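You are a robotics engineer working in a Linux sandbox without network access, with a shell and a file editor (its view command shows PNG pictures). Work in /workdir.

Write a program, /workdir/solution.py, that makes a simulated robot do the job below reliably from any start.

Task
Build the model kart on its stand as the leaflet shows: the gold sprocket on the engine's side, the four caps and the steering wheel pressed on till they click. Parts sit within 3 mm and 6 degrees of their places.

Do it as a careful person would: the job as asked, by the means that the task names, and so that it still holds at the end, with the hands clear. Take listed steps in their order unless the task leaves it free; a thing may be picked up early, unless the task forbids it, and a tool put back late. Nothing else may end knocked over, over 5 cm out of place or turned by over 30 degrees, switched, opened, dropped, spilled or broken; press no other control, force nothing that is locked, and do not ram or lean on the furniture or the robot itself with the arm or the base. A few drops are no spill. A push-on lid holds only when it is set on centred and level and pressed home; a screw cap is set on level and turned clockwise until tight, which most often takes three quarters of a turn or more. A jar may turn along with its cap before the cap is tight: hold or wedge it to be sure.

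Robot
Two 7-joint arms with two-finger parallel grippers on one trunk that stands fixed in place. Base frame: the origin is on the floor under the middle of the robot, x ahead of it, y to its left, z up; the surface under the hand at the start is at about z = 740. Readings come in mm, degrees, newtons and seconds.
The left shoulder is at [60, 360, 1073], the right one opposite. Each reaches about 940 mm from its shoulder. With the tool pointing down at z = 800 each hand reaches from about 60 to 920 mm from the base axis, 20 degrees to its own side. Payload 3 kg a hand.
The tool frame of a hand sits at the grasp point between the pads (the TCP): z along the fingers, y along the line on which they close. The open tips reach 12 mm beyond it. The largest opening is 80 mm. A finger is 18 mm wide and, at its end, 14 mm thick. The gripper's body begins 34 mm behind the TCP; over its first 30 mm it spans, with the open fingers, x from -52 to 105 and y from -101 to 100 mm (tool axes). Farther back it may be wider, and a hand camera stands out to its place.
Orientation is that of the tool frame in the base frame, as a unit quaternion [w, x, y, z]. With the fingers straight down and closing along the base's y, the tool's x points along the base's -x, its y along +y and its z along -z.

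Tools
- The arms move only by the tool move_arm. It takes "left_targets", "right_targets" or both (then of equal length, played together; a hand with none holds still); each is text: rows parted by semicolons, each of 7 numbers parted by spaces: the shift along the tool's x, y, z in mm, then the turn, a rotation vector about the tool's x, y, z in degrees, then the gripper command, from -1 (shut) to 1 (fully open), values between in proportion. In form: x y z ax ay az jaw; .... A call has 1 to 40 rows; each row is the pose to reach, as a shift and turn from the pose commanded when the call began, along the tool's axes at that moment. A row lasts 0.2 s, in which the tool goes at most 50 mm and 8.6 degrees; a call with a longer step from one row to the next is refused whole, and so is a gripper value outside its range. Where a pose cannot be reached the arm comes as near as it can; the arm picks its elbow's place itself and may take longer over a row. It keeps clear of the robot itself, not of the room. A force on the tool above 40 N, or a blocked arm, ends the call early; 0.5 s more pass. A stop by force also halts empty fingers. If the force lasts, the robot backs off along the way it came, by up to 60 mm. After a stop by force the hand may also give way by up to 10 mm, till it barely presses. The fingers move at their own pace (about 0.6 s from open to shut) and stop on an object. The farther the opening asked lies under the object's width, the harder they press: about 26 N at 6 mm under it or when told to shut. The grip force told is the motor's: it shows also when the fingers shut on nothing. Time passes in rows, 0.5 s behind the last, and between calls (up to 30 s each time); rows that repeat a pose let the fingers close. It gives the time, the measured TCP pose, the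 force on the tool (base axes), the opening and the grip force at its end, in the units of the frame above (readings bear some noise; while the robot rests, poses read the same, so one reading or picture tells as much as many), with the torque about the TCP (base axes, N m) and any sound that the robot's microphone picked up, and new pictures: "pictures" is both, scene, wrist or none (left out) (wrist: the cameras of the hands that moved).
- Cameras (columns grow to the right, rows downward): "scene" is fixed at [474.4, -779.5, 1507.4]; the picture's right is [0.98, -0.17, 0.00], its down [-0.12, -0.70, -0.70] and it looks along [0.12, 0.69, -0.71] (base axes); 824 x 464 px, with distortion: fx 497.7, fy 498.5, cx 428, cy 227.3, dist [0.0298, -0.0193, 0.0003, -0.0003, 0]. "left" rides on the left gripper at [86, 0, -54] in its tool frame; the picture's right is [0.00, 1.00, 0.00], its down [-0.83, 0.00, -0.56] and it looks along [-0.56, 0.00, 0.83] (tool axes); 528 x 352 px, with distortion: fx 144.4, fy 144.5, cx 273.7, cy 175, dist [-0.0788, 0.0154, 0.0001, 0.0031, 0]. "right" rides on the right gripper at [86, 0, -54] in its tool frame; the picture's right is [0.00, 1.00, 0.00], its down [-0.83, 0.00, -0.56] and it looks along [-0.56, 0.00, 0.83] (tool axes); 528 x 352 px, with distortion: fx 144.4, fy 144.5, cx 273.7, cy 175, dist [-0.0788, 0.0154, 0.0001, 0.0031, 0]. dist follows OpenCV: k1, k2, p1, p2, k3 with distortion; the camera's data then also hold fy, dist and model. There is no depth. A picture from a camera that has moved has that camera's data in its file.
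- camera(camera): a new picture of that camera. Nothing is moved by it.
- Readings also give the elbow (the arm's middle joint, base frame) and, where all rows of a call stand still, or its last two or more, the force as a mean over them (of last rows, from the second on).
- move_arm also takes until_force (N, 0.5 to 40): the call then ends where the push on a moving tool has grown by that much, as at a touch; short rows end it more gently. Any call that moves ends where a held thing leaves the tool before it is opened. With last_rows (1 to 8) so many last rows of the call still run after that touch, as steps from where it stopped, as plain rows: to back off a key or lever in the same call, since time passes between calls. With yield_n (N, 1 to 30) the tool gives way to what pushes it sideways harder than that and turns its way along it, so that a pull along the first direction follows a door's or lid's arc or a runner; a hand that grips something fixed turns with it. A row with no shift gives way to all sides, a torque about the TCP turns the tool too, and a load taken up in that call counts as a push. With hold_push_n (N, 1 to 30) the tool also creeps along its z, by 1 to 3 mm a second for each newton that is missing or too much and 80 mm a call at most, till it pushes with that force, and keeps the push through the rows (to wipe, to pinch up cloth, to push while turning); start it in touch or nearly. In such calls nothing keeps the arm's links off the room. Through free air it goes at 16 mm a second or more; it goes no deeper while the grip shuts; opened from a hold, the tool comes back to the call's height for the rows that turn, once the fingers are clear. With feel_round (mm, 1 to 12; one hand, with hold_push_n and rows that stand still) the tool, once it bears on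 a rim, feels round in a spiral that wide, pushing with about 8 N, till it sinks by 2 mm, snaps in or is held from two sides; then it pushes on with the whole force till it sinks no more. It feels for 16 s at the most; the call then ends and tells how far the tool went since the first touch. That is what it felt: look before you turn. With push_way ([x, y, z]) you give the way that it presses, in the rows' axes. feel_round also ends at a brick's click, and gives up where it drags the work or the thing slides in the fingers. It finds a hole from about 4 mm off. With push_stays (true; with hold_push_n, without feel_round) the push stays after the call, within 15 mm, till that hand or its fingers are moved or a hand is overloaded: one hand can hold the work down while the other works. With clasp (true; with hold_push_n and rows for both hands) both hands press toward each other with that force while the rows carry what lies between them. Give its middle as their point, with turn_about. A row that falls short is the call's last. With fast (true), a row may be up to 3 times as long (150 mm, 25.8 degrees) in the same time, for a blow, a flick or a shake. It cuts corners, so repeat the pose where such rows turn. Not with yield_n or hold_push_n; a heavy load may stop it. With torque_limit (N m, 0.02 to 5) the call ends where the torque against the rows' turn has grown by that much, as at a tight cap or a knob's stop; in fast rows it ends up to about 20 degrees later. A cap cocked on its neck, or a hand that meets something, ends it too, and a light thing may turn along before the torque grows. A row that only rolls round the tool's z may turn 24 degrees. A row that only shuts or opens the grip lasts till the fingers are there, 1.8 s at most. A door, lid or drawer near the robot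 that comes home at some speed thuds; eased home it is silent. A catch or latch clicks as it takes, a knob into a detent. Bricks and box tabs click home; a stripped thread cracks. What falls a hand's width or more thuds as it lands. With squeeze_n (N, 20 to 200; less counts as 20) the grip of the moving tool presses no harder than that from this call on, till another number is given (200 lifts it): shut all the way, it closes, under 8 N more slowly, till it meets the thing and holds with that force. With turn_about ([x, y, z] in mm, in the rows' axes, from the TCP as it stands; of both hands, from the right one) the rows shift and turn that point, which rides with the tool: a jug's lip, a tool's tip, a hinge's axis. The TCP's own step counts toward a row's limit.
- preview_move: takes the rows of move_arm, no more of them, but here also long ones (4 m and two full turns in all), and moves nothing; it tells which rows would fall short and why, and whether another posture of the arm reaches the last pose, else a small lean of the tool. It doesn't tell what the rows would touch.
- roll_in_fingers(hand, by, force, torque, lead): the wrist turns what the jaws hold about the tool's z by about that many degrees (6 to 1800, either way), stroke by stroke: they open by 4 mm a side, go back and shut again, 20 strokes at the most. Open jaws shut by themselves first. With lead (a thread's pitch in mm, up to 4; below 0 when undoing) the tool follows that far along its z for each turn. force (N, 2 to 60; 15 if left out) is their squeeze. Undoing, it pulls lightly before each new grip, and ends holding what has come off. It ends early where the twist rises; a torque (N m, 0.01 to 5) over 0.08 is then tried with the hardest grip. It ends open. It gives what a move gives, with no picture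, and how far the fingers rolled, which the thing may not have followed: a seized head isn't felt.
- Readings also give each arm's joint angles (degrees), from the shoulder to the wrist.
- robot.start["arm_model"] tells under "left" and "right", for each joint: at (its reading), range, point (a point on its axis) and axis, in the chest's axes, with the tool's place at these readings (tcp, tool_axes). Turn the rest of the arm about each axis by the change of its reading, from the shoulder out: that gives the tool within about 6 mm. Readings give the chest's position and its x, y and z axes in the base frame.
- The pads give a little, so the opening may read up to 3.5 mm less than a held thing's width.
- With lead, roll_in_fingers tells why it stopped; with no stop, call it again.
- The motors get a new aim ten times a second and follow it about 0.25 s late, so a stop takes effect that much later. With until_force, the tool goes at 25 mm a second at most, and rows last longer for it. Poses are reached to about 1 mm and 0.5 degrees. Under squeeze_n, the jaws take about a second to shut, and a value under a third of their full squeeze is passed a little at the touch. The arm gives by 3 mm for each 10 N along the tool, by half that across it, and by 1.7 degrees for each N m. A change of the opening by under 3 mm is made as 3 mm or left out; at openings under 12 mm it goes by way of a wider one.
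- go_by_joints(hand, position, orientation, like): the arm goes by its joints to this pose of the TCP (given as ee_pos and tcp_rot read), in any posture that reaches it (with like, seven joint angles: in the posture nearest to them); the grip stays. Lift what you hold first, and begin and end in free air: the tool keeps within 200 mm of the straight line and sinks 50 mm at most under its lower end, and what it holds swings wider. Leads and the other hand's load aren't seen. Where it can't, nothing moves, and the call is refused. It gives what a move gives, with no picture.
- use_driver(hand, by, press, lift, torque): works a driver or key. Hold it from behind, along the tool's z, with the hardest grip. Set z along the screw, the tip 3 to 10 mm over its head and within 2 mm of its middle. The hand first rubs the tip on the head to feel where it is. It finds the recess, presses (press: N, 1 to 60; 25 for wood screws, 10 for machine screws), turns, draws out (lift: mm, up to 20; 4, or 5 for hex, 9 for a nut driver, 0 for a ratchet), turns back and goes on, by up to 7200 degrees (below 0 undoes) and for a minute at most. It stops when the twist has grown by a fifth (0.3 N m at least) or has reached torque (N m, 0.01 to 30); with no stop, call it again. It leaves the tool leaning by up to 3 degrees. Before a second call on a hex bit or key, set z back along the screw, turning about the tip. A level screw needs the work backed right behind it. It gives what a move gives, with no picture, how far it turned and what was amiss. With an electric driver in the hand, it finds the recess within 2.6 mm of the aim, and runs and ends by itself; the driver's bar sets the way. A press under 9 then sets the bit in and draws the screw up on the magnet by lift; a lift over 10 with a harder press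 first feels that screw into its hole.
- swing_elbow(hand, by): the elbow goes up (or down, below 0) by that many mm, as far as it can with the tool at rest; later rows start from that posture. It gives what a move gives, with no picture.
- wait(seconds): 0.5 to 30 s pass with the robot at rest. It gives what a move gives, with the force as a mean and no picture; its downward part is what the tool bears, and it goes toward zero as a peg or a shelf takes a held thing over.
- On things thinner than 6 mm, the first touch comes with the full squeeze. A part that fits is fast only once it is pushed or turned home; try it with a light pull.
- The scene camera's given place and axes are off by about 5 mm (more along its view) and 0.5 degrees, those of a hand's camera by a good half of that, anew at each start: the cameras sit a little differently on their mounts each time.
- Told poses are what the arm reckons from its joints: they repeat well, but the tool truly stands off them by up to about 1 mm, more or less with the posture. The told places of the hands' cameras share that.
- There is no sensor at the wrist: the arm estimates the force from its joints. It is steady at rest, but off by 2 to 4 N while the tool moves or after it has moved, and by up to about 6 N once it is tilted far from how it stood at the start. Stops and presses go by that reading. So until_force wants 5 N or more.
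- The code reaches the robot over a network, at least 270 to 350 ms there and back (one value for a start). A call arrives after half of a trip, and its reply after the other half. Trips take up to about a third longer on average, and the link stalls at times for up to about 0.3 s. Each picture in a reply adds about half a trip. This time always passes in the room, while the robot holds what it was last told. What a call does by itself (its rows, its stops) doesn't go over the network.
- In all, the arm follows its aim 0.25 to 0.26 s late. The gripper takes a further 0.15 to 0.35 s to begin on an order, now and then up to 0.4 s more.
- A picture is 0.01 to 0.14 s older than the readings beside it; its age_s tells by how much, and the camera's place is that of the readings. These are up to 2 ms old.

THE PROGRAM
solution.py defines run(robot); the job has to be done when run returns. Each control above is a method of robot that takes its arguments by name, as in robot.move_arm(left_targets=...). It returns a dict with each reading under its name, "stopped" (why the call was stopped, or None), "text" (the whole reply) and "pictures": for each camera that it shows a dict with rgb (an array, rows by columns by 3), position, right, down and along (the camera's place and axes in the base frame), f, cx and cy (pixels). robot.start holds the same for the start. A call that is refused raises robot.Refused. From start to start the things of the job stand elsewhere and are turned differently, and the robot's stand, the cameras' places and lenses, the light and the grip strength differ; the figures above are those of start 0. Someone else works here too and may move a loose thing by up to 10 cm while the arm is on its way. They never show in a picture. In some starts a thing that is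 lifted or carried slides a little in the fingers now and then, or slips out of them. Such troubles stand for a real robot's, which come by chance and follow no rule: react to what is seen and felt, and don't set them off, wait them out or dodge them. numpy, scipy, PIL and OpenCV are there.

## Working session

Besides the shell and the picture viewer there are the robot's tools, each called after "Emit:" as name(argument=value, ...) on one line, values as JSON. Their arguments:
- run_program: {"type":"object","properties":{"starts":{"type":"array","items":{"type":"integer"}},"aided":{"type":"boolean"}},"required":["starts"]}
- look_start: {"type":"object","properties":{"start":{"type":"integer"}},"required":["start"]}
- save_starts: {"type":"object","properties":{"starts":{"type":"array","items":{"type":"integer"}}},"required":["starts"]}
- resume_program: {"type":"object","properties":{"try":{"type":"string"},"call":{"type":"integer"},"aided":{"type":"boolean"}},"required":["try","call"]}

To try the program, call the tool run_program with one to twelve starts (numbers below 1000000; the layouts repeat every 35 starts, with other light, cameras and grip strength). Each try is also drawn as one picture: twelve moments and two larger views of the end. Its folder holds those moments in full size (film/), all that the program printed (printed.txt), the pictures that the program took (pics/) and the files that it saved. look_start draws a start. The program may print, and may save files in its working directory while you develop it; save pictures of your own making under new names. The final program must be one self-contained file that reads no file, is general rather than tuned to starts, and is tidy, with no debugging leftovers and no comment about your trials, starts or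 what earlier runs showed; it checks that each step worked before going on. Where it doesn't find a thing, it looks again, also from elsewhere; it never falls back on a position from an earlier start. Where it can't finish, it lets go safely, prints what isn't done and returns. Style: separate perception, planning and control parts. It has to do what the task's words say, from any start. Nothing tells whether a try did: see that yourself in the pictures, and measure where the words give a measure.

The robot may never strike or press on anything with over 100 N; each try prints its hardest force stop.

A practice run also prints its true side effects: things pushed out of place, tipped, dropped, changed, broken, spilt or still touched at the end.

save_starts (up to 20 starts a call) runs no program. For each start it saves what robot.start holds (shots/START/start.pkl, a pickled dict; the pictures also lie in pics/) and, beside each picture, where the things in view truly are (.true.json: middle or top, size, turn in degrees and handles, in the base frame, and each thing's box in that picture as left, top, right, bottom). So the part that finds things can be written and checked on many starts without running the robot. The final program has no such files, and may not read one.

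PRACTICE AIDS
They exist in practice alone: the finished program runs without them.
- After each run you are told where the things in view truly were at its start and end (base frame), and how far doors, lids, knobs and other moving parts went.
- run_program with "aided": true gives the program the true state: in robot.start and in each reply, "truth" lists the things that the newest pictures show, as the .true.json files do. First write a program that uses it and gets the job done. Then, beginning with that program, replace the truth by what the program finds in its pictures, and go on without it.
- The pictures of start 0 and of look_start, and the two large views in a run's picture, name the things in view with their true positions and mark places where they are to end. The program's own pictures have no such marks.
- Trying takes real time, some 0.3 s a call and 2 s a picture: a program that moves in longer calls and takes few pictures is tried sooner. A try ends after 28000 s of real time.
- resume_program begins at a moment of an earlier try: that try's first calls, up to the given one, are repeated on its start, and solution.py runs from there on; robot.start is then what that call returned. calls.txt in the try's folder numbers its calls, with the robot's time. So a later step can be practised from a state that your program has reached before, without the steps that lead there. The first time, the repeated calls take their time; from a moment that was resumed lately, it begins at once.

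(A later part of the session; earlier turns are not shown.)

```bash
cd /workdir && cat src/90_builder.py src/85_scout.py
```

```text
# ======================================================================================
# Control: building
# ======================================================================================

ATTEMPTS = 9


class Held:
    """A part in a hand."""

    def __init__(self, hand, kind, in_hand, width):
        self.hand, self.kind, self.in_hand, self.width = hand, kind, in_hand, width

    @property
    def load(self):
        return carry(self.in_hand, probes_of(self.kind.shape, 8.0))


class Builder:
    """Fits the parts one after the other."""

    def __init__(self, robot):
        self.world, self.arms = World(), Arms(robot)
        self.pilot = Pilot(self.arms, self.world)
        self.scout = Scout(self.pilot)

    def build(self):
        self.scout.first_survey()
        for kind in BUILD_ORDER:
            for place in kind.places:
                self.fit(kind, place)

    def fit(self, kind, place):
        for _ in range(ATTEMPTS):
            goal = self.world.chassis @ place
            part, plan = self.choose(kind, goal)
            views = self.scout.examine(part, plan and (plan.pick.hand, plan.pick.tool))
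            plan = self.pilot.planner(part).next_carry(goal) if views is not None else None
            note("plan", kind.name, plan and (plan.pick.hand, plan.final, round(plan.cost, 1), plan.width, plan.pick.opening, plan.put.opening, tell(plan.pick.tool), tell(inverse(goal) @ plan.put.tool)))  #dev
            held = self.pick(part, plan, views) if plan is not None else None
            if held is not None and plan.final and self.insert(held, plan, place):
                return
            if held is not None and not plan.final:
                self.set_down(held, plan.put)
        raise Trouble(f"the {kind.name} couldn't be fitted")

    def choose(self, kind, goal):
        """The loose part of this kind that is easiest to bring to the goal, and its first carry."""
        for offset in ((0, 0, 0), (-60, 55, 0), None):
            parts = [part for part in self.world.loose if part.kind is kind]
            if parts:
                plans = [(part, self.pilot.planner(part).direct(part.pose, goal)) for part in parts]
                return min(plans, key=lambda pair: np.inf if pair[1] is None else pair[1].cost)
            if offset is not None:
                self.scout.survey(offset)
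        raise Trouble(f"the {kind.name} wasn't found")

    def hover(self, stop, load=np.zeros((0, 3)), least=25.0):
        """The pose above a stop that is clear of everything."""
        probes = np.vstack([hand_probes(stop.opening), load])
        return shift(z=max(least, self.pilot.planner().room.lift(carry(stop.tool, probes)))) @ stop.tool

    def pick(self, part, plan, views):
        """Takes the part and lifts it; None if that failed."""
        arms, stop, hand, kind = self.arms, plan.pick, plan.pick.hand, part.kind
        arms.asked[hand] = stop.opening
        above = self.hover(stop)
        if not self.pilot.go(hand, above):
            return None
        pose = self.world.confirm(part, stop.pose, views, self.scout.view(hand))
        if pose is None:
            return None
        tool = pose @ inverse(stop.pose) @ stop.tool
        if not arms.creep(hand, tool) and not arms.is_at(hand, tool):
            note("pick blocked", tell(inverse(tool) @ arms.pose(hand)))  #dev
            arms.glide(hand, above)
            return None
        if not arms.is_at(hand, tool, 0.8):
            arms.creep(hand, tool)
        arms.set_opening(hand, 0)
        width, miss = arms.opening(hand), inverse(arms.pose(hand)) @ tool
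        note("grip", width, plan.width, tell(miss))  #dev
        if not -3.5 < width - plan.width < 3:
            arms.set_opening(hand, stop.opening)
            arms.glide(hand, above)
            return None
        self.world.loose.remove(part)
        held = Held(hand, kind, shift(miss[0, 3], 0, miss[2, 3]) @ inverse(tool) @ pose, width)
        arms.glide(hand, shift(z=25) @ tool, step=10)
        arms.glide(hand, self.hover(stop, held.load, 40))
        if not self.check_hold(held, self.scout.view(hand)):
            self.world.loose.append(part)
            return None
        return held

    def check_hold(self, held, view):
        """Updates how the part sits in the hand; tells whether it is still there."""
        if self.arms.opening(held.hand) < held.width - 3:
            return False
        tool = self.arms.pose(held.hand)
        fit = Fit(held.kind.shape, Prior(tool @ held.in_hand, (1, 0.4, 0.7, 1, 3, 1), tool[:3, :3]), [view],
                  reaches=(4, 3, 2, 1.5), point=carry(inverse(held.in_hand), PAD_MIDDLE * UP), most=400)
        note("in hand", tell(inverse(tool) @ fit.pose @ inverse(held.in_hand)), round(fit.agreement, 2), round(fit.length), show(Sighting(held.kind, fit.pose, 0)))  #dev
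        held.in_hand = inverse(tool) @ fit.pose
        return True

    def set_down(self, held, stop):
        arms, hand = self.arms, held.hand
        tool = stop.pose @ inverse(held.in_hand)
        above = self.hover(stop, held.load)
        self.pilot.go(hand, above, held.load)
        arms.creep(hand, shift(z=3) @ tool)
        arms.creep(hand, shift(z=-1.5) @ tool, step=1)
        part = Sighting(held.kind, arms.pose(hand) @ held.in_hand, 0)
        arms.set_opening(hand, stop.opening)
        arms.glide(hand, shift(z=12) @ arms.pose(hand), step=6)
        arms.glide(hand, above)
        self.world.loose.append(part)

    def insert(self, held, plan, place):
        arms, hand, kind, stop = self.arms, held.hand, held.kind, plan.put
        spot = inverse(self.world.chassis) @ stop.pose
        above = self.hover(stop, held.load)
        self.pilot.go(hand, above, held.load)
        tool = stop.pose @ inverse(held.in_hand)
        for _ in range(3):
            arms.creep(hand, shift(z=kind.depth + 4) @ tool)
            view = self.scout.view(hand)
            self.check_hold(held, view)
            chassis = self.world.follow_chassis([view], [(kind.shape, arms.pose(hand) @ held.in_hand)])
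            tool = chassis @ spot @ inverse(held.in_hand)
            miss = inverse(chassis @ spot) @ shift(z=-kind.depth - 4) @ arms.pose(hand) @ held.in_hand
            note("aim", tell(miss), "chassis", tell(inverse(self.world.chassis) @ chassis))  #dev
            if np.linalg.norm(miss[:2, 3]) < 1.5:
                break
        for _ in range(2):
            arms.creep(hand, shift(z=kind.depth + 2) @ tool)
            note("ready", tell(inverse(chassis @ spot) @ arms.pose(hand) @ held.in_hand))  #dev
        arms.creep(hand, shift(z=-4) @ tool, step=1)
        note("down", tell(inverse(chassis @ spot) @ arms.pose(hand) @ held.in_hand), arms.force(hand))  #dev
        if kind.clicks:
            arms.creep(hand, shift(z=-12) @ tool, step=1, force=28)
            note("pressed", tell(inverse(chassis @ spot) @ arms.pose(hand) @ held.in_hand), arms.force(hand), arms.clicks)  #dev
        arms.set_opening(hand, stop.opening)
        arms.glide(hand, shift(z=25) @ arms.pose(hand), step=8)
        view = self.scout.view(hand)
        fit = Fit(kind.shape, Prior(chassis @ spot, (1, 1, 3, 3, 3, 3)), [view], self.world.bodies(), most=400)
        note("after", tell(inverse(chassis @ spot) @ fit.pose), round(fit.agreement, 2), show(Sighting(kind, fit.pose, 0)))  #dev
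        self.world.fitted.append((kind, place))
        arms.glide(hand, above)
        checkpoint(self)  #dev
        return True


def run(robot):
    builder = Builder(robot)
    try:
        builder.build()
    except Trouble as trouble:
        print("Not done:", trouble)
    for hand in HANDS:
        builder.pilot.park(hand)
# ======================================================================================
# Control: looking
# ======================================================================================

class Trouble(Exception):
    """The job can't go on."""


class Scout:
    """Takes the cameras to where they are needed and keeps the world up to date."""

    def __init__(self, pilot):
        self.pilot, self.arms, self.world = pilot, pilot.arms, pilot.world

    def view(self, hand):
        return View(self.world.cameras[hand], *self.arms.shoot(hand))

    def _sweep(self, middle):
        shots = {}
        for hand in HANDS:
            self.arms.asked[hand] = FULL_OPENING
            tools = survey_tools(self.arms.kinematics[hand], hand, middle)
            shots[hand] = [self.arms.shoot(hand) for tool in tools if self.pilot.go(hand, tool)]
        return shots

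    def first_survey(self):
        """Finds the chassis, the leaflet and the parts."""
        pictures = list(self.arms.robot.start["pictures"].values())
        for attempt in range(3):
            middle = mat_middle(pictures)
            if middle is not None:
                shots = self._sweep(middle)
                views = self.world.set_up(shots, middle, self.arms.mounts)
                if views is not None:
                    self.world.take_stock(views)
                    return
                pictures = [picture for taken in shots.values() for picture, _ in taken]
            else:
                for hand in HANDS:
                    self.pilot.go(hand, shift(500, (150 + 150 * attempt) * SIDE[hand], 1150) @ DOWN)
                    pictures.append(self.arms.shoot(hand)[0])
        raise Trouble("the chassis wasn't found")

    def survey(self, offset=(0, 0, 0)):
        """Looks at the whole table anew."""
        shots = self._sweep(self.world.chassis[:3, 3] + offset)
        self.world.loose = []
        self.world.take_stock([View(self.world.cameras[hand], *shot) for hand in HANDS for shot in shots[hand]])

    def look_at(self, point, **wishes):
        """Two close views of a point."""
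        hand, tools = close_tools(self.pilot.planner(), point, **wishes)
        if hand is not None:
            self.arms.asked[hand] = FULL_OPENING
            tools.sort(key=lambda tool: gap_between(tool, self.arms.pose(hand))[0])
        return [self.view(hand) for tool in tools if self.pilot.go(hand, tool)]

    def examine(self, part, liked=None):
        """Looks closely at a loose part and notes how it lies; gives the views, or None if it is gone."""
        world, views = self.world, []
        for wishes in ({"liked": liked}, {"liked": liked, "unlike": None}):
            if "unlike" in wishes and views:
                wishes["unlike"] = views[-1].tool
            views += self.look_at(part.centre, **wishes)
            found = world.search(part, views, 30) or world.search(part, views, 130)
            note("examine", part.kind.name, found and (round(found.score, 2), np.round(part.kind.gap(found.pose, part.pose), 1), show(found)))  #dev
            if found is not None:
                moved = np.linalg.norm(found.centre - part.centre) > 25
                part.pose, part.score = found.pose, found.score
                if moved:
                    views = []
                elif found.score > 1.1 and found.upright:
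                    break
        if found is None:
            world.loose.remove(part)
            return None
        return views
```

```bash
cd /workdir && cat src/80_arms.py src/66_planner.py src/64_grips.py
```

```text
# ======================================================================================
# Control: the arms
# ======================================================================================

TOUCH = 7.0


class Arms:
    """Moves the hands and keeps the newest readings."""

    def __init__(self, robot):
        self.robot = robot
        self._read(robot.start)
        self.mounts = {hand: inverse(self.pose(hand)) @ camera_pose(robot.start["pictures"][hand]) for hand in HANDS}
        self.kinematics = {hand: Kinematics(robot.start, hand) for hand in HANDS}
        self.asked = dict.fromkeys(HANDS, FULL_OPENING)
        self.clicks = 0

    def _read(self, reply):
        self.reply, self.poses = reply, {}
        for hand in HANDS:
            w, x, y, z = reply[hand + "_tcp_rot"]
            self.poses[hand] = frame(reply[hand + "_ee_pos"], Rotation.from_quat([x, y, z, w]).as_matrix())

    def pose(self, hand):
        return self.poses[hand]

    def opening(self, hand):
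        return self.reply[hand + "_grip_width"]

    def joints(self, hand):
        return np.array(self.reply[hand + "_joint angles"])

    def force(self, hand):
        return np.array(self.reply[hand + "_wrist_force"])

    def is_at(self, hand, goal, slack=3.0):
        distance, angle = gap_between(self.pose(hand), goal)
        return distance < slack and angle < 0.7 * slack

    def _rows(self, hand, steps, **options):
        jaw = 2 * self.asked[hand] / FULL_OPENING - 1
        rows = np.c_[steps[:, :3, 3], rotvec(steps), np.full(len(steps), jaw)]
        text = "; ".join(" ".join(f"{value:.3f}" for value in row) for row in rows)
        self._read(self.robot.move_arm(**{hand + "_targets": text}, **options))
        self.clicks += any(sound in self.reply.get("heard", "") for sound in ("snap", "click"))
        return not self.reply["stopped"]

    def glide(self, hand, *goals, step=42.0, swing=7.5, rest=0, **options):
        """Goes in straight lines through the goals and rests for some rows; tells whether nothing stopped it."""
        poses = np.array(in_steps([self.pose(hand), *goals], step, swing) + [goals[-1]] * rest)
        return all(self._rows(hand, inverse(self.pose(hand)) @ poses[first:first + 40], **options)
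                   for first in range(0, len(poses), 40))

    def creep(self, hand, goal, step=4.0, force=TOUCH):
        """Goes slowly and stops at a touch."""
        return self.glide(hand, goal, step=step, swing=3, rest=2, until_force=force)

    def set_opening(self, hand, opening):
        self.asked[hand] = opening
        self._rows(hand, np.eye(4)[None])

    def feel_round(self, hand, reach, force):
        """Presses down and searches in a spiral till the held part sinks."""
        down = (self.pose(hand)[:3, :3].T @ -UP).tolist()
        self._rows(hand, np.array([np.eye(4)] * 3), hold_push_n=force, feel_round=reach, push_way=down)

    def go_by_joints(self, hand, goal):
        x, y, z, w = Rotation.from_matrix(goal[:3, :3]).as_quat()
        like = self.kinematics[hand].solve([goal])[0][0]
        try:
            self._read(self.robot.go_by_joints(hand=hand, position=goal[:3, 3].tolist(),
                                               orientation=[w, x, y, z], like=like.tolist()))
        except self.robot.Refused:
            return False
        return self.is_at(hand, goal)

    def shoot(self, hand):
        """A picture from a hand's camera, and the opening of its fingers."""
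        picture = self.robot.camera(camera=hand)["pictures"][hand]
        note("      settle", tell(inverse(self.poses[hand]) @ camera_pose(picture) @ inverse(self.mounts[hand])), picture["age_s"])  #dev
        self.poses[hand] = camera_pose(picture) @ inverse(self.mounts[hand])
        return picture, self.opening(hand)


class Pilot:
    """Takes the hands through free air; the one that isn't working is parked."""

    def __init__(self, arms, world):
        self.arms, self.world = arms, world
        self.out = set(HANDS)

    def planner(self, part=None):
        return Planner(self.world, self.arms.kinematics, part)

    def park(self, hand):
        self.arms.asked[hand] = FULL_OPENING
        self._follow(hand, parking(hand), hand_probes(FULL_OPENING))
        self.out.discard(hand)

    def go(self, hand, goal, load=np.zeros((0, 3)), alone=True):
        """Brings the hand, with the points of its load, to the goal; tells whether it got there."""
        for other in self.out - {hand} if alone else ():
            self.park(other)
        self.out.add(hand)
        probes = np.vstack([hand_probes(max(self.arms.opening(hand), self.arms.asked[hand])), load])
        if self._follow(hand, goal, probes):
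            return True
        note("go failed", hand, gap_between(self.arms.pose(hand), goal), self.arms.joints(hand))  #dev
        spot = parking(hand)[:3, 3] * [1, 0.7, 1]
        self._follow(hand, frame(spot, self.arms.pose(hand)[:3, :3]), probes)
        return self.arms.go_by_joints(hand, frame(spot, goal[:3, :3])) and self._follow(hand, goal, probes)

    def _follow(self, hand, goal, probes):
        arms = self.arms
        room = self.planner().room if self.world.chassis is not None else None
        arms.glide(hand, *route(arms.kinematics[hand], room, arms.pose(hand), arms.joints(hand), goal, probes), rest=1)
        return arms.is_at(hand, goal, 5)


# ======================================================================================
# Planning: carrying a part from where it lies to where it belongs
# ======================================================================================

WRIST_RADIUS, EASY_COST = 66.0, 4.5
ROOMY, SNUG = (14, 8, 22, 5, 30), (7, 4, 11, 16)


class Stop:
    """One end of a carry: the hand, its pose and opening, and the part's pose."""

    def __init__(self, hand, stations, row):
        self.hand, self.tool = hand, stations.tools[row]
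        self.opening, self.pose = stations.openings[row], stations.poses[row]


class Carry:
    """Taking a part at one stop and leaving it at another; final if that is its place on the kart."""

    def __init__(self, pick, put, width, cost, final):
        self.pick, self.put, self.width, self.cost, self.final = pick, put, width, cost, final


def cheapest(carries):
    return min((one for one in carries if one is not None), key=lambda one: one.cost, default=None)


class Planner:
    """Plans for the world as it is, with one loose part taken to be free to move."""

    def __init__(self, world, kinematics, part=None):
        self.world, self.kinematics, self.part = world, kinematics, part
        self.bodies = world.bodies(without=part)
        self.room = Terrain(world.ground, self.bodies, world.ground.pose[:2, 3], (500, 760), 4.0, (12,))

    def stations(self, grips, allowed, pose, leeway=(), spares=ROOMY):
        shape = grips.kind.shape
        half = round(130 + 0.5 * shape.radius)
        bare = Terrain(self.world.ground, self.bodies, carry(pose, shape.centre), (half, half))
        return Stations(grips, allowed, pose, bare, leeway, spares)

    def effort(self, hand, tools):
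        """How awkward tool poses are for an arm; infinite where it can't get there."""
        if len(tools) == 0:
            return np.zeros(0)
        joints, awkward = self.kinematics[hand].solve(tools)
        wrists = self.kinematics[hand].wrists(joints)
        clear = wrists[:, 2] - WRIST_RADIUS > self.room.heights(wrists)
        across = np.maximum(0, -SIDE[hand] * tools[:, 1, 3] - 100) / 250
        return np.where(clear, 1.5 * awkward + across, np.inf)

    def _costs(self, hand, stations, numbers):
        """The usable rows of these grips with their costs for an arm, which also has to lift its hand there."""
        rows, costs = stations.checked(numbers)
        costs = costs + self.effort(hand, stations.tools[rows])
        rows, costs = rows[np.isfinite(costs)], costs[np.isfinite(costs)]
        return rows, costs + 0.3 * self.effort(hand, shift(z=90) @ stations.tools[rows])

    def transfer(self, grips, source, target, final, hands=HANDS):
        """The best carry between two sets of stations, or None."""
        rough = grips.costs + source.rough + target.rough
        order, best = np.argsort(rough)[:min(np.isfinite(rough).sum(), 3000)], None
        size = 200 // min(24, len(grips.kind.symmetries)) + 10
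        for first in range(0, len(order), size):
            numbers = order[first:first + size]
            if best is not None and best.cost < rough[numbers[0]] + 0.6:
                break
            for hand in hands:
                ends = [(stations, *self._costs(hand, stations, numbers)) for stations in (source, target)]
                total = grips.costs + sum(stations.by_grip(rows, costs) for stations, rows, costs in ends)
                grip = np.argmin(total)
                if np.isfinite(total[grip]):
                    stops = [Stop(hand, stations, rows[np.argmin(np.where(stations.grips[rows] == grip, costs, np.inf))])
                             for stations, rows, costs in ends]
                    best = cheapest([best, Carry(*stops, grips.widths[grip], total[grip], final)])
        return best

    def direct(self, pose, goal, hands=HANDS):
        """The best carry of the part from a pose right to its place."""
        kind, grips = self.part.kind, grips_of(self.part.kind)
        allowed = grips.square & from_above(grips, twins_of(kind, pose)[0]).any(0)
        target = self.stations(grips, allowed, goal, [] if kind.long_way is None else [6 * kind.long_way], SNUG)
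        return self.transfer(grips, self.stations(grips, np.isfinite(target.rough), pose), target, True, hands)

    def release(self, hand, hold, pose):
        """The stop at which a hand can leave what it holds at a pose, or None."""
        stations = self.stations(hold, True, pose, spares=SNUG)
        rows, costs = self._costs(hand, stations, [0])
        return Stop(hand, stations, rows[np.argmin(costs)]) if np.isfinite(costs).any() else None

    def free_poses(self, kind, rest, count):
        """Poses for a part in a given rest on free spots of the mat, roomy ones near the chassis first."""
        ground, room = self.world.ground, self.room
        free = ndimage.distance_transform_edt(room.layers[0] < ground.mat + 5.5) * room.step
        cells = ground_cells(ground, ground.pose[:2, 3], BOARD_HALF[::-1], 15)
        yaws = turns_about(np.outer(np.arange(0, 360, 30), UP)) @ shift(*-carry(rest, kind.shape.centre)[:2]) @ rest
        poses = np.tile(yaws, (len(cells), 1, 1, 1))
        poses[..., :3, 3] += cells[:, None]
        poses = poses.reshape(-1, 4, 4)
        points = carry(poses, thinned(looks_of(kind).hull, 10))
        space = free.ravel()[room.cells(points)].min(1)
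        scores = np.minimum(space, 40) - 0.05 * np.linalg.norm(poses[:, :3, 3] - ground.pose[:3, 3] + [80, 0, 0], axis=1)
        usable = (space > 0) & (ground.beyond_edge(points).max(1) < -12)
        return distinct(kind, poses[usable], scores[usable], count, 60, 50)

    def set_down(self, grips, source, rest, goal=None, hands=HANDS, leeway=()):
        """The best carry to a free spot; with a goal, one from which the part can go right on to it."""
        found = []
        for number, pose in enumerate(self.free_poses(grips.kind, rest, 12)):
            target = self.stations(grips, np.isfinite(source.rough), pose, leeway)
            if len(found) == 3 or (number > 2 and len(target.grips) == 0):
                break
            first = self.transfer(grips, source, target, False, hands)
            second = self.direct(pose, goal) if first is not None and goal is not None else None
            if first is not None and (goal is None or second is not None):
                first.cost += 0 if second is None else second.cost
                found.append(first)
        return cheapest(found)

    def next_carry(self, goal, hands=HANDS):
        """The next carry that brings the part nearer to its place, or None."""
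        kind, pose = self.part.kind, self.part.pose
        best = self.direct(pose, goal, hands)
        if best is not None and best.cost < EASY_COST:
            return best
        grips, looks = grips_of(kind), looks_of(kind)
        source = self.stations(grips, True, pose)
        detour = self.set_upright(grips, source, goal, hands)
        if best is not None and (detour is None or best.cost < detour.cost + 1):
            return best
        for rest in sorted(looks.rests[1:], key=lambda rest: tilt_of(kind.nearest_twin(rest, np.eye(4)))):
            if detour is None and looks.steadiness(rest) > 10:
                detour = self.set_down(grips, source, rest, None, hands)
        return detour

    def set_upright(self, grips, source, goal, hands=HANDS):
        """As set_down, onto the part's foot; if need be it is left leaning, to rock onto it."""
        looks = looks_of(grips.kind)
        best = self.set_down(grips, source, looks.rests[0], goal, hands)
        if best is None or best.cost > EASY_COST + 2:
            angle = min(25, 0.5 * looks.steadiness(looks.rests[0]))
            best = cheapest([best, self.set_down(grips, source, looks.rests[0], goal, hands, angle * np.eye(3)[:2])])
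        return best


def route(kinematics, room, start, joints, goal, probes):
    """Waypoints that lead up, across and down to the goal, and keep the probes clear of things in the room."""
    last = kinematics.solve([goal])[0][0]
    middle = kinematics.forward((last + joints)[None] / 2)[0][0]
    middle[:3, 3] = (start[:3, 3] + goal[:3, 3]) / 2
    across = np.array([start, middle, goal] if abs(last[6] - joints[6]) > 90 else [start, goal])
    across[:, 2, 3] = max(start[2, 3], goal[2, 3])
    routes = []
    for back in (0, 50, 100):
        way = np.array([across[0], *(shift(-back) @ across), across[-1]] if back else across)
        lift = 0 if room is None else max(0, room.lift(carry(np.array(in_steps(way, 12, 5)), probes)))
        routes.append((lift + 0.5 * back, [*(shift(z=lift) @ way), goal]))
    return min(routes, key=lambda way: way[0])[1]


# ======================================================================================
# Planning: grips
# ======================================================================================

PAD_MIDDLE, WIDEST_GRIP, NARROWEST_OPENING, FULL_OPENING = 3.4, 74.0, 13.0, 80.0
JAW_FRAMES = {"x": turn(y=90), "y": turn(x=90), "z": np.eye(4)}


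class Grips:
    """The ways to take a kind of part: tool poses in its frame, with their widths and costs.

    A square grip has both pads flat on the part; the others only serve to move or turn it.
    """

    def __init__(self, kind):
        self.kind = kind
        found = []
        for axis, spots in kind.holds.items():
            found.append(self._across(JAW_FRAMES[axis], spots, True))
            if kind.long_way is not None and not kind.long_way["xyz".index(axis)]:
                found += [self._across(JAW_FRAMES[axis] @ turn(*angle * kind.long_way), None, False)
                          for angle in (-26, -18, -10, 10, 18, 26)]
        found += [([tool], [width], [2.0], [False]) for tool, width in kind.makeshifts]
        tools, self.widths, self.costs, self.square = (np.concatenate(column * 2) for column in zip(*found))
        tools[len(tools) // 2:] = tools[len(tools) // 2:] @ turn(z=180)
        self.tools = tools

    def _across(self, laid, spots, square):
        """Grips that close along the z axis when the part is laid so."""
        shape = self.kind.shape
        corners = carry(laid, shape.corners)[:, :2]
        low, high = np.floor(corners.min(0)) - 22, corners.max(0) + 22
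        cells = np.stack(np.meshgrid(*map(np.arange, low, high), indexing="ij"), axis=-1)
        faces = [tops(shape, flip @ laid, cells.reshape(-1, 2) * [1, flip[1, 1]]).reshape(cells.shape[:2]).clip(-999)
                 for flip in (np.eye(4), turn(x=180).round())]
        if spots is None:
            steps = np.maximum(2.5, np.ptp(corners, axis=0) / 22) * (1 if square else 1.5)
            ticks = [np.arange(-count, count + 1) * step for step, count in zip(steps, (np.ptp(corners, axis=0) / 2 + 4) // steps)]
            middles = np.array(list(itertools.product(*ticks))) + carry(laid, shape.centre * (np.abs(shape.centre) > 0.5))[:2]
        else:
            middles = carry(laid, spots)[:, :2]
        ticks = np.arange(-10, 11, 2.0)
        pad = np.array(list(itertools.product(ticks, ticks)))
        ring = np.abs(pad).max(1)
        natural = laid[:3, :3] @ turn(y=self.kind.lean)[:3, 2]
        first = np.degrees(np.arctan2(natural[1], natural[0])) if square else 0
        found = []
        for angle in first + np.arange(0, 360, 7.5 if square else 22.5):
            spun = turn(z=angle)
            rows, columns = np.rint(middles[:, None] + pad @ spun[:2, :2].T - low).astype(int).transpose(2, 0, 1)
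            under = np.array([face[rows, columns] for face in faces])
            inner, reached, outer = (under[..., ring <= size].max(2) for size in (6, 8, 10))
            touch = (under > reached[..., None] - 0.7) & (ring <= 8)
            contacts = touch @ pad / touch.sum(2, keepdims=True)
            widths, area = reached.sum(0), 4.0 * (touch.all(0).sum(1) if square else touch.sum(2).min(0))
            good = ((widths > 4) & (widths < WIDEST_GRIP) & (area >= 20) & ((reached - inner).max(0) < 0.7)
                    & ((outer - reached).max(0) < 1.2) & (np.linalg.norm(contacts[0] - contacts[1], axis=1) < 0.45 * widths))
            tools = np.tile(spun @ frame(axes=[[0, 0, -1], [-1, 0, 0], [0, 1, 0]]) @ shift(z=-PAD_MIDDLE), (good.sum(), 1, 1))
            tools[:, :3, 3] += np.c_[middles, (reached[0] - reached[1]) / 2][good]
            lever = np.linalg.norm(middles - carry(laid, shape.centre)[:2], axis=1)
            costs = 1.5 * np.maximum(0, 1 - area / 160) + 0.012 * lever + (0 if square else 1.5)
            costs += 1.5 * (self.kind.lean != 0 and (angle - first) % 90 > 1)
            found.append((inverse(laid) @ tools, widths[good], costs[good], np.full(good.sum(), square)))
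        return [np.concatenate(column) for column in zip(*found)]


@functools.cache
def grips_of(kind):
    return Grips(kind)


class Hold:
    """The one grip that a hand has on a part."""

    def __init__(self, kind, in_hand, width):
        self.kind, self.tools, self.widths = kind, inverse(in_hand)[None], np.array([width])
        self.costs, self.square = np.zeros(1), np.ones(1, bool)


def twins_of(kind, pose, leeway=()):
    """The poses that are as good as this one, and what each costs; leeway lists turns by which it may lean."""
    twins = kind.nearest_twin(pose, np.eye(4)) @ kind.symmetries[::max(1, len(kind.symmetries) // 24)]
    leaning = [turn(*sign * np.array(lean)) for lean in leeway for sign in (-1, 1)]
    leaning = [shift(z=kind.shape.low[2] - carry(lean, kind.shape.corners)[:, 2].min()) @ lean for lean in leaning]
    poses = np.concatenate([twins, *(twins @ lean for lean in leaning)])
    return poses, 1.5 * (np.arange(len(poses)) >= len(twins))


def from_above(grips, twins):
    """For each pose of a part and each grip: whether the hand would come from above."""
    ups = twins[:, 2, :3]
    return (ups @ grips.tools[:, :3, 2].T < -0.55) & (np.abs(ups @ grips.tools[:, :3, 1].T) < 0.52)


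def crowding(margins):
    return np.where(margins > 0, 4 / np.clip(margins, 0.5, 6) ** 1.5, np.inf)


class Stations:
    """Tool poses at which some of the grips can take or leave a part that lies at a given pose."""

    def __init__(self, grips, allowed, pose, bare, leeway, spares):
        """bare: the terrain without the part."""
        self.terrain = terrain = bare.with_body(grips.kind.shape, pose)
        self.count = len(grips.tools)
        twins, twin_costs = twins_of(grips.kind, pose, leeway)
        twin, grip = np.nonzero(from_above(grips, twins) & allowed)
        tools = twins[twin] @ grips.tools[grip]
        rows = np.flatnonzero(terrain.margin(tools, PALM_PROBES[::12]) >= 0)
        best, openings = np.full(len(tools), -1.0), np.zeros(len(tools))
        closing = np.zeros(len(tools))
        closing[rows] = bare.margin(tools[rows], finger_probes(grips.widths[grip[rows]] + 3, 3))
        for extra in spares:
            rows = rows[(best[rows] < 4) & (best[rows] < closing[rows]) & (closing[rows] > 0)]
            tried = np.clip(grips.widths[grip[rows]] + extra, NARROWEST_OPENING, FULL_OPENING)
            margins = np.minimum(terrain.margin(tools[rows], finger_probes(tried, 3)), closing[rows])
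            better = margins > best[rows]
            best[rows[better]], openings[rows[better]] = margins[better], tried[better]
        rows = best > 0
        self.grips, self.tools, self.openings, self.poses = grip[rows], tools[rows], openings[rows], twins[twin[rows]]
        leans = np.degrees(np.arccos(-self.tools[:, 2, 2].clip(-1, 1)))
        self.leaning = 0.8 * (leans / 40) ** 2 + 3 * self.tools[:, 2, 1] ** 2 + twin_costs[twin[rows]]
        self.rough = self.by_grip(np.arange(rows.sum()), self.leaning + crowding(best[rows]))
        self.exact = np.full(rows.sum(), np.nan)

    def by_grip(self, rows, costs):
        """The least of the costs for each grip."""
        least = np.full(self.count, np.inf)
        np.minimum.at(least, self.grips[rows], costs)
        return least

    def checked(self, numbers):
        """The rows of these grips that pass a closer check of clearance, and their costs."""
        rows = np.flatnonzero(np.isin(self.grips, numbers))
        new = rows[np.isnan(self.exact[rows])]
        margins = np.minimum(self.terrain.margin(self.tools[new], finger_probes(self.openings[new])),
                             self.terrain.margin(self.tools[new], PALM_PROBES) - 1)
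        self.exact[new] = self.leaning[new] + crowding(margins)
        rows = rows[np.isfinite(self.exact[rows])]
        return rows, self.exact[rows]
```

```bash
cd /workdir && cat src/50_world.py src/25_parts.py src/62_terrain.py src/68_sights.py devtail.py
```

```text
# ======================================================================================
# Perception: what lies where
# ======================================================================================

SURE_SCORE = 0.7


def find_leaflet(gallery, ground):
    """The pose of the leaflet behind the board, or None."""
    face = [(0.51 * z, y, z) for z in (8, 25, 45) for y in np.linspace(-203, 203, 9)]
    beside = [(-8, y, 0) for y in np.linspace(-200, 200, 9)] + [(0.51 * z, y, z) for z in (8, 25, 45) for y in (-220, 220)]
    signs = np.r_[np.ones(len(face)) / len(face), -np.ones(len(beside)) / len(beside)]
    best = np.array([*ground.pose[:2, 3] + [BOARD_HALF[1] + 70, 0], 0.0])
    for reach, counts in (((70, 360, 12), (15, 37, 7)), ((10, 20, 4), (9, 9, 9))):
        tried = best + list(itertools.product(*map(np.linspace, -np.array(reach), reach, counts)))
        poses = turns_about(np.outer(tried[:, 2], UP), shifts=np.c_[tried[:, :2], np.full(len(tried), ground.table)])
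        points = carry(poses, face + beside).reshape(-1, 3)
        scores = gallery.votes_at(points, gallery.nearest(points, 3), PAPER).reshape(len(poses), -1) @ signs
        best = tried[np.argmax(scores)]
    return poses[np.argmax(scores)] if scores.max() > 0.3 else None


class World:
    """The chassis, the things round it, and the parts that are still loose or already fitted."""

    def __init__(self):
        self.cameras = {}
        self.chassis = self.ground = self.leaflet = None
        self.loose, self.fitted = [], []

    def bodies(self, without=None):
        fixed = [(CHASSIS.shape, self.chassis), (HOLDERS, self.ground.pose)]
        fixed += [(LEAFLET.shape, self.leaflet)] if self.leaflet is not None else []
        return (fixed + [(kind.shape, self.chassis @ place) for kind, place in self.fitted]
                + [part.body for part in self.loose if part is not without])

    def gallery(self, views, without=None):
        return Gallery(views, [body for body in self.bodies(without) if body[0] is not HOLDERS])

    def set_up(self, shots, middle, mounts):
        """Calibrates the cameras and finds the chassis and the leaflet; gives the views, or None."""
        views = {}
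        for hand, taken in shots.items():
            self.cameras[hand] = camera = Camera([picture for picture, _ in taken], mounts[hand])
            views[hand] = [View(camera, picture, opening) for picture, opening in taken]
            calibrate(views[hand])
        every = [view for group in views.values() for view in group]
        level = Ground(shift(*middle + DECK_OVER_MAT * UP))
        cells = ground_cells(level, middle[:2], (150, 150), 6)
        found = Search(Gallery(every), level, CHASSIS, upright=True).best(cells)
        if found is None or found.score < SURE_SCORE:
            return None
        for group in views.values():
            calibrate(group, found.pose)
        near = sorted(every, key=lambda view: np.linalg.norm(view.eye - found.centre))[:10]
        self.chassis = Fit(CHASSIS.shape, Prior(found.pose, (2, 2, 2, 1, 1, 1)), near, reaches=(2, 1.5), most=400).pose
        self.ground = Ground(self.chassis)
        self.leaflet = find_leaflet(Gallery(every), self.ground)
        return every

    def missing(self, kind):
        return (len(kind.places) - sum(fitted is kind for fitted, _ in self.fitted)
                - sum(part.kind is kind for part in self.loose))

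    def take_stock(self, views):
        """Looks all over the table for the parts that are not accounted for."""
        gallery = self.gallery(views)
        cells = ground_cells(self.ground, self.ground.pose[:2, 3], (330, 640))
        for kind in SEARCH_ORDER:
            for _ in range(self.missing(kind)):
                found = Search(gallery, self.ground, kind).best(cells)
                if found is not None and found.score > SURE_SCORE:
                    self.loose.append(found)
                    gallery.claim(*found.body)

    def search(self, part, views, reach):
        """Looks for a loose part round the spot where it was last seen; None if it isn't there."""
        if not views:
            return None
        centre = part.kind.shape.centre
        flips = turns_about([angle * axis for axis in np.eye(3) for angle in (90, 180, 270)], centre)
        cells = ground_cells(self.ground, part.centre[:2], (reach + 0.5 * part.kind.shape.radius,) * 2, 3.0)
        found = Search(self.gallery(views, part), self.ground, part.kind).best(cells, [part.pose, *(part.pose @ flips)])
        return found if found is not None and found.score > SURE_SCORE else None

    def confirm(self, part, pose, views, last):
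        """The part's pose with the help of one more view; None if that shows it no longer there."""
        shape = part.kind.shape
        others = nearby(self.bodies(part), part.centre, shape.radius + 80)
        alone = Fit(shape, Prior(pose, (1, 1, 1, 2, 2, 2)), [last], others)
        flat = abs(pose[2, :3] @ looks_of(part.kind).rests[:, 2, :3].T).max() > 0.9999
        fit = Fit(shape, Prior(pose, (1, 1, 0.5, 0.2, 0.2, 2) if flat else (1, 1, 1, 2, 2, 2)), [*views, last], others, (2, 1.5), most=300)
        note("confirm", tell(inverse(pose) @ alone.pose), round(alone.agreement, 2), tell(inverse(pose) @ fit.pose), round(fit.agreement, 2), show(Sighting(part.kind, fit.pose, 0)))  #dev
        return fit.pose if alone.agreement > 0.5 * fit.agreement and gap_between(alone.pose, pose, shape.centre)[0] < 3 else None

    def follow_chassis(self, views, others=()):
        """The chassis as these views show it; if it has moved, so has all that lies on its board."""
        others = [*others, *((kind.shape, self.chassis @ place) for kind, place in self.fitted)]
        fit = Fit(CHASSIS.shape, Prior(self.chassis, (2, 2, 0.8, 0.25, 0.25, 0.6)), views, others, (6, 4, 2.5, 1.5), most=1200)
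        note("chassis", tell(inverse(self.chassis) @ fit.pose), round(fit.agreement, 2), round(fit.length))  #dev
        if gap_between(fit.pose, self.chassis)[0] > 2.5 and fit.agreement > 0.4:
            slid = shift(z=self.chassis[2, 3] - fit.pose[2, 3]) @ Ground(fit.pose).pose @ inverse(Ground(self.chassis).pose)
            for part in self.loose:
                if self.ground.beyond_edge(part.centre) < 0:
                    part.pose = slid @ part.pose
            self.chassis = slid @ self.chassis
            self.ground = Ground(self.chassis)
        return fit.pose


class Kind:
    """A kind of part: its shape, its places on the chassis and the turns that leave it the same.

    holds: for each axis along which the jaws may close, the spots for the pads' middle (None: anywhere).
    makeshifts: further grips, as (tool pose, width), that only serve to move the part.
    depth: how far above its place it begins to go on. raised: how high its holder lifts it. lean: the turn about y from which it is best taken.
    """

    def __init__(self, name, pieces, places, symmetries=(), holds=None, makeshifts=(), clicks=False, depth=7.3, raised=0.0, lean=0.0):
        self.name, self.pieces, self.places = name, pieces, places
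        self.symmetries = np.array([np.eye(4), *symmetries])
        self.holds, self.makeshifts = holds or dict.fromkeys("xyz"), makeshifts
        self.clicks, self.depth, self.raised, self.lean = clicks, depth, raised, lean

    def shape(self):
        return Shape(self.pieces)

    def nearest_twin(self, pose, other):
        """Among the poses that look like this one, the one that is turned least from the other."""
        twins = pose @ self.symmetries
        return twins[np.argmax(np.einsum("nij,ij->n", twins[:, :3, :3], other[:3, :3]))]

    def gap(self, pose, other):
        return gap_between(self.nearest_twin(pose, other), other, self.shape.centre)

    def long_way(self):
        """The axis of a part that is too long to be gripped by its ends and has a foot; else None."""
        size = self.shape.high - self.shape.low
        return np.eye(3)[np.argmax(size)] if size.max() > 80 and len(self.symmetries) <= 2 else None


HALF_TURN = [turn(z=180)]
AXLE = Kind("rear axle", rear_axle(), [shift(-81, 0, 13)], [turn(y=angle) for angle in range(3, 360, 3)],
            depth=12.5, holds={"x": [(0, 0, 0)]}, makeshifts=[(shift(0, y, 17.5) @ turn(y=180), 28.4) for y in (-80.3, 80.3)])
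AXLE_CAP = Kind("axle cap", axle_cap(), [shift(-81, 46, 17.2), shift(-81, -46, 17.2)], HALF_TURN, clicks=True)
WHEEL = Kind("front wheel", front_wheel(), [shift(80, 48, 3.9), shift(80, -48, 3.9) @ turn(z=180)],
             [shift(z=14) @ turn(y=180)], depth=21,
             holds={"x": [(0, 0, z) for z in (2, 5, 7, 9, 12)] + [(0, 24.3, 7)], "y": None, "z": [(0, 0, 7), (0, 24.3, 7)]})
KINGPIN_CAP = Kind("kingpin cap", kingpin_cap(), [shift(80, 48, 18), shift(80, -48, 18)],
                   [turn(z=angle) for angle in range(3, 360, 3)], clicks=True,
                   holds={"x": [(0, 0, z) for z in (0, 3, 6, 9, 10.5, 12)], "z": [(x, 0, 6) for x in (0, 3, 6)]})
SEAT = Kind("seat", seat(), [shift(-31, 0)],
            makeshifts=[(shift(-33.5, y, 55.8) @ turn(y=-12.7) @ shift(z=-depth) @ turn(x=lean + 180) @ turn(z=90), 5.0)
                        for y in (-10, -5, 0, 5, 10) for depth in (-1, 1, 3) for lean in range(-70, 71, 7)])
RADIATOR = Kind("radiator", radiator(), [shift(-34, 41)], HALF_TURN)
ENGINE = Kind("engine", engine(), [shift(-40, -40)])
TANK = Kind("fuel tank", fuel_tank(), [shift(53, 0)], HALF_TURN)
SILENCER = Kind("silencer", silencer(), [shift(-110, 0)], HALF_TURN,
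                holds={"x": [(0, y, z) for y in (-21, 0, 21) for z in (23.7, 28.5)], "y": None, "z": None})
COLUMN = Kind("steering column", steering_column(), [shift(20, 0)])
STEERING_WHEEL = Kind("steering wheel", steering_wheel(), [shift(16, 0, 45.5)], clicks=True, raised=10,
                      holds={"y": [(-2.5, 0, 17.2)]}, lean=-27.8)
NOSE = Kind("nose cone", nose_cone(), [shift(119, 0)])
PANEL = Kind("number panel", number_panel(), [shift(88, 0)])
BUMPER = Kind("rear bumper", rear_bumper(), [shift(-134, 0)], HALF_TURN)
POD = Kind("side pod", side_pod(), [shift(-3, 70), shift(-3, -70) @ turn(z=180)])
BUILD_ORDER = [AXLE, AXLE_CAP, WHEEL, KINGPIN_CAP, SEAT, RADIATOR, ENGINE, TANK, SILENCER,
               COLUMN, STEERING_WHEEL, NOSE, PANEL, BUMPER, POD]
SEARCH_ORDER = [AXLE, BUMPER, NOSE, POD, PANEL, SEAT, ENGINE, TANK, WHEEL, STEERING_WHEEL,
                COLUMN, SILENCER, RADIATOR, KINGPIN_CAP, AXLE_CAP]

CHASSIS = Kind("chassis", chassis() + stand(), [])
LEAFLET = Kind("leaflet", leaflet(), [])
HOLDERS, FINGER, PALM = Shape(holders() + pedals()), Shape(finger()), Shape(palm(), skin_step=5)
BOARD_MIDDLE, BOARD_HALF = np.array([4.0, 0.0]), np.array([420.0, 165.0])
DECK_OVER_MAT, MAT_OVER_TABLE, TABLE_GUESS = 17.0, 10.0, 740.0


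def fingers(tool, opening):
    """Both fingers as (shape, pose) bodies."""
    return [(FINGER, tool @ turn(z=angle) @ shift(y=opening / 2)) for angle in (0, 180)]


class Ground:
    """The table with the kit's board on it."""

    def __init__(self, chassis_pose):
        yaw = np.degrees(np.arctan2(chassis_pose[1, 0], chassis_pose[0, 0]))
        self.pose = shift(*chassis_pose[:3, 3]) @ turn(z=yaw)
        self.mat = chassis_pose[2, 3] - DECK_OVER_MAT
        self.table = self.mat - MAT_OVER_TABLE

    def beyond_edge(self, points):
        """How far points lie outside the board's rim (below zero: inside it)."""
        local = (points[..., :2] - self.pose[:2, 3]) @ self.pose[:2, :2]
        return np.max(np.abs(local - BOARD_MIDDLE) - BOARD_HALF, axis=-1)

    def height(self, points):
        return np.where(self.beyond_edge(points) < 0, self.mat, self.table)

    def clearance(self, points):
        """Distance of points from the ground (below zero: sunk into it)."""
        return np.minimum(points[..., 2] - self.table, np.maximum(points[..., 2] - self.mat, self.beyond_edge(points)))


# ======================================================================================
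# Planning: keeping clear of things
# The hand comes down and leaves straight up, so a map of heights tells all that matters.
# ======================================================================================

def tops(shape, pose, cells):
    """The height of a body's upper side over (x, y) cells; minus infinity beside it."""
    centre = carry(pose, shape.centre)
    eye = centre + 20000 * UP
    rays = unit(np.c_[cells, np.full(len(cells), centre[2])] - eye)
    return eye[2] + shape.cast(carry(inverse(pose), eye), rays @ pose[:3, :3])[0] * rays[:, 2]


def thinned(points, spacing):
    return points[np.unique(np.floor(points / spacing).astype(int), axis=0, return_index=True)[1]]


def probes_of(shape, spacing):
    """Points that stand for a shape in checks of clearance."""
    return thinned(np.vstack([shape.corners, shape.edges[:, :3], shape.skin]), spacing)


FINGER_PROBES = probes_of(FINGER, 4.0)
WRIST_PROBES = np.vstack([spread_directions(40) * 62 - [0, 0, z] for z in (170, 220)])
PALM_PROBES = np.vstack([probes_of(PALM, 5.0)[probes_of(PALM, 5.0)[:, 2] > -50], probes_of(PALM, 12.0), WRIST_PROBES])


def finger_probes(openings, stride=1):
    """For each opening, points on both fingers in the tool's axes."""
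    one = (FINGER_PROBES[::stride] + np.multiply.outer(openings, [0, 0.5, 0])[..., None, :]).astype(np.float32)
    return np.concatenate([one, one * np.float32([-1, -1, 1])], axis=-2)


def hand_probes(opening):
    return np.vstack([finger_probes(np.array(opening)), PALM_PROBES])


class Terrain:
    """The heights of the ground and of bodies round a point, swollen by a row of margins."""

    def __init__(self, ground, bodies, middle, half, step=1.0, margins=(0, 1, 2, 3, 4, 6, 9)):
        self.corner, self.step, self.margins = np.array(middle[:2]) - half, step, np.array(margins)
        axes = [np.arange(low, low + 2 * reach, step) for low, reach in zip(self.corner, half)]
        self.grid = np.stack(np.meshgrid(*axes, indexing="ij"), axis=-1)
        self._raise(ground.height(self.grid).astype(np.float32), bodies)

    def cells(self, points):
        size = self.layers.shape[1:]
        rows, columns = (np.clip((points[..., k] - self.corner[k]) / self.step + 0.5, 0, size[k] - 1).astype(np.int32)
                         for k in (0, 1))
        return rows * size[1] + columns

    def heights(self, points, layer=0):
        return self.layers[layer].ravel()[self.cells(points)]

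    def lift(self, points):
        """How far points have to rise to keep the widest margin."""
        return (self.heights(points, -1) - points[..., 2]).max()

    def margin(self, poses, probes):
        """For each pose the widest margin that its probes keep; -1 where they touch something."""
        widest = np.full(len(poses), -1.0)
        for first in range(0, len(poses), 300):
            rows = np.arange(first, min(first + 300, len(poses)))
            points = carry(poses[rows], probes if probes.ndim == 2 else probes[rows])
            cells, levels = self.cells(points), points[..., 2]
            for margin, layer in zip(self.margins, self.layers):
                clear = (layer.ravel()[cells] < levels).all(1)
                rows, cells, levels = rows[clear], cells[clear], levels[clear]
                widest[rows] = margin
        return widest

    def _raise(self, heights, bodies):
        for shape, pose in bodies:
            corners = (carry(pose, shape.corners)[:, :2] - self.corner) / self.step
            window = tuple(slice(max(0, int(low)), max(0, int(high) + 2)) for low, high in zip(corners.min(0), corners.max(0)))
            if heights[window].size:
                own = tops(shape, pose, self.grid[window].reshape(-1, 2)).reshape(heights[window].shape)
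                heights[window] = np.maximum(heights[window], own)
        discs = [cv2.getStructuringElement(cv2.MORPH_ELLIPSE, (2 * round(margin / self.step) + 1,) * 2) for margin in self.margins]
        self.plain = heights
        self.layers = np.array([cv2.dilate(heights, disc) + 0.6 + 0.3 * margin for disc, margin in zip(discs, self.margins)],
                               np.float32)

    def with_body(self, shape, pose):
        terrain = copy.copy(self)
        terrain._raise(self.plain.copy(), [(shape, pose)])
        return terrain


# ======================================================================================
# Planning: where to look from
# ======================================================================================

SURVEY_HEIGHT = 940.0


def parking(hand):
    return shift(430, 500 * SIDE[hand], 1050) @ DOWN


def leaning_out(kinematics, point, yaw, lean):
    """The hand pointing down, turned by the yaw and leaning with its tips away from the shoulder."""
    outward = unit((point - kinematics.shoulder) * [1, 1, 0])
    return turn(*lean * np.cross(outward, UP)) @ turn(z=yaw) @ DOWN


def survey_tools(kinematics, hand, middle):
    """Tool poses for pictures of one hand's half of the table, from the near side and from the far side."""
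    columns = [y for y in middle[1] + np.linspace(-450, 450, 8) if y * SIDE[hand] > 0]
    tools = []
    for row, (ahead, facing) in enumerate(((-175, 0), (-20, 0), (150, 180))):
        for y in sorted(columns, key=abs, reverse=row != 1):
            spot = np.array([middle[0] + ahead, y, SURVEY_HEIGHT])
            outward = unit((spot - kinematics.shoulder) * [1, 1, 0])
            ways = np.array(list(itertools.product((0, 45, -45, 90, -90), (0, 15, 30), (-80, -40, 0, 40, 80, 120, 160))))
            tried = np.array([leaning_out(kinematics, spot, facing + yaw, lean) for yaw, lean, _ in ways])
            tried[:, :3, 3] = spot - np.outer(ways[:, 2], outward) - tried[:, :3, :3] @ CAMERA_IN_TOOL[:3, 3]
            tried[:, 2, 3] = np.maximum(tried[:, 2, 3], SURVEY_HEIGHT - 50)
            costs = np.abs(ways) @ [1 / 90, 1 / 30, 1 / 60] + 2 * kinematics.solve(tried)[1]
            if np.isfinite(costs).any():
                tools.append(tried[np.argmin(costs)])
    return tools


def close_tools(planner, point, liked=None, unlike=None, away=70.0):
    """A hand and two poses from which it sees a point from either side.

    liked: a hand and a pose to stay near. unlike: a pose whose side of the point is to be avoided.
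    """
    probes, best = hand_probes(FULL_OPENING)[::3], (np.inf, None, [])
    for hand in HANDS:
        ways = np.array(list(itertools.product(range(0, 360, 30), (0, 15, 30))))
        axes = np.array([shift(*point) @ leaning_out(planner.kinematics[hand], point, *way) for way in ways])
        costs = ways[:, 1] / 30 + (liked is not None and liked[0] != hand) * 2.0
        if liked is not None:
            costs += np.linalg.norm(rotvec(axes @ inverse(liked[1])), axis=1) / 90
        if unlike is not None:
            costs += 2.5 * axes[:, :3, 0] @ unlike[:3, 0]
        pairs = []
        for side in (-1, 1):
            tools = axes @ shift(-35, side * 0.85 * away, -away)
            lifts = np.array([max(0, planner.room.lift(carry(tool, probes))) for tool in tools])
            tools[:, 2, 3] += lifts
            costs = costs + lifts / 60 + planner.effort(hand, tools)
            pairs.append(tools)
        if costs.min() < best[0]:
            best = (costs.min(), hand, [tools[np.argmin(costs)] for tools in pairs])
    return best[1:]




# ---- dev tail ----
import os, pickle, time, traceback, resource
_log = {}
def note(*a):
    if 'f' in _log: print(*a, file=_log['f'], flush=True)
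def tell(p): return '[%.1f %.1f %.1f | %.1f %.1f %.1f]' % (*p[:3, 3], *rotvec(p))
def show(p):
    s = 'at %.1f %.1f %.1f yaw %.0f tilt %.0f' % (*p.centre, np.degrees(np.arctan2(p.pose[1, 0], p.pose[0, 0])), tilt_of(p.pose))
    T = [t for t in _log.get('truth') or [] if p.kind.name.split()[-1] in t['name'] and np.linalg.norm(p.centre - t['centre']) < 25]
    if T:
        t = min(T, key=lambda t: np.linalg.norm(p.centre - t['centre'])); s += ' TRUE %s %s yaw %s tilt %s' % (t['name'][-5:], np.round(t['centre'] - p.centre, 1), t['yaw'], t['tilt'])
    return s
class Proxy:
    def __init__(s, robot): s.robot, s.start, s.Refused, s.n = robot, robot.start, robot.Refused, 0
    def __getattr__(s, name):
        def call(**k):
            r = getattr(s.robot, name)(**k); s.n += 1; h = k.get('hand') or k.get('camera') or ('left' if 'left_targets' in k else 'right')
            if r.get('truth'): _log['truth'] = r['truth']
            o = {a: b for a, b in k.items() if 'targets' not in a and a not in ('position', 'orientation', 'like')}
            rows = k.get(h + '_targets', '').count(';') + 1; extra = {a: b for a, b in r.items() if a not in s.start and a != 'pictures' and 'joints allow' not in a and 'mean force' not in a and 'stopped in' not in a}
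            if name != 'camera': note('   #%d t%.0f %s %s %dr %s -> %s F%s w%.1f %s %s' % (s.n, r['time'], name[:4], h[0], rows, o or '', r[h + '_ee_pos'], r[h + '_wrist_force'], r[h + '_grip_width'], (r['stopped'] or '').replace('the force on the tool changed by as much as was asked', 'TOUCH').replace('stopped in ', '')[:70], extra or ''))
            else: note('   #%d pic %s' % (s.n, h[0]))
            return r
        return call
def checkpoint(b):
    w = b.world; n = b.arms.robot.n
    pickle.dump(dict(n=n, cameras=w.cameras, chassis=w.chassis, ground=w.ground.pose, leaflet=w.leaflet, loose=[(p.kind.name, p.pose, p.score) for p in w.loose], fitted=[(k.name, p) for k, p in w.fitted], kin=b.arms.kinematics, asked=b.arms.asked, out=b.pilot.out) and
        dict(n=n, cameras={h: {a: v for a, v in vars(c).items() if a != 'sources'} for h, c in w.cameras.items()}, chassis=w.chassis, ground=w.ground.pose, leaflet=w.leaflet, loose=[(p.kind.name, p.pose, p.score) for p in w.loose], fitted=[(k.name, p) for k, p in w.fitted], start=_log['start'], asked=b.arms.asked, out=b.pilot.out), open('state%d.pkl' % n, 'wb'))
    note('== checkpoint', n, 'fitted', len(w.fitted), 'real %.0f cpu %.0f MB %.0f' % (time.time() - _log['t0'], time.process_time(), resource.getrusage(0).ru_maxrss / 1024))
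def restore(w, d):
    K = {k.name: k for k in BUILD_ORDER}
    for h, c in d['cameras'].items():
        cam = w.cameras[h] = Camera.__new__(Camera); vars(cam).update(c)
        flat = (np.stack(np.meshgrid(*map(np.arange, FLAT_SIZE)), axis=-1) - FLAT_MIDDLE) / FLAT_FOCAL; cam.sources = cam.project(np.dstack([flat, np.ones(flat.shape[:2])])).astype(np.float32)
    w.chassis, w.ground, w.leaflet = d['chassis'], Ground(d['ground']), d['leaflet']; w.loose = [Sighting(K[n], p, s) for n, p, s in d['loose']]
    w.fitted = [(K[n], min(K[n].places, key=lambda q: np.abs(q - p).sum())) for n, p in d['fitted']]
Arms._pose0 = staticmethod(lambda r, h: frame(r[h + '_ee_pos'], Rotation.from_quat(np.roll(r[h + '_tcp_rot'], -1)).as_matrix()))
_run, _first, _fit = run, Scout.first_survey, Builder.fit
def run(robot):
    _log.update(f=open('log.txt', 'w'), t0=time.time()); P = Proxy(robot); d = None
    if robot.start['time'] > 1:
        d = pickle.load(open(open('/workdir/resume.txt').read().strip(), 'rb')); P.n = d['n']; P.start = {**d['start'], **robot.start}; P.start['pictures'] = {h: dict(position=(m := Arms._pose0(P.start, h) @ d['cameras'][h]['in_tool'])[:3, 3], right=m[:3, 0], down=m[:3, 1], along=m[:3, 2]) for h in HANDS}
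    _log['start'] = {k: P.start[k] for k in ('arm_model', 'chest position', 'chest axes')}
    def first(s):
        if d is None:
            _first(s); note('survey', tell(s.world.chassis), [(p.kind.name, round(p.score, 2), round(tilt_of(p.pose))) for p in s.world.loose if p.score < 1 or not p.upright], 'missing', [k.name for k in BUILD_ORDER if s.world.missing(k)]); checkpoint(s)
        else: restore(s.world, d); s.arms.asked, s.pilot.out = d['asked'], d['out']
    def fit(s, kind, place):
        if not any(k is kind and p is place for k, p in s.world.fitted):
            if len(s.world.fitted) >= STOP_AT: raise Trouble('dev stop')
            note('=====', kind.name); _fit(s, kind, place)
    Scout.first_survey, Builder.fit = first, fit
    try: _run(P)
    except Exception: note(traceback.format_exc()); print(traceback.format_exc()[-600:])
    note('END real %.0f cpu %.0f' % (time.time() - _log['t0'], time.process_time()))
```

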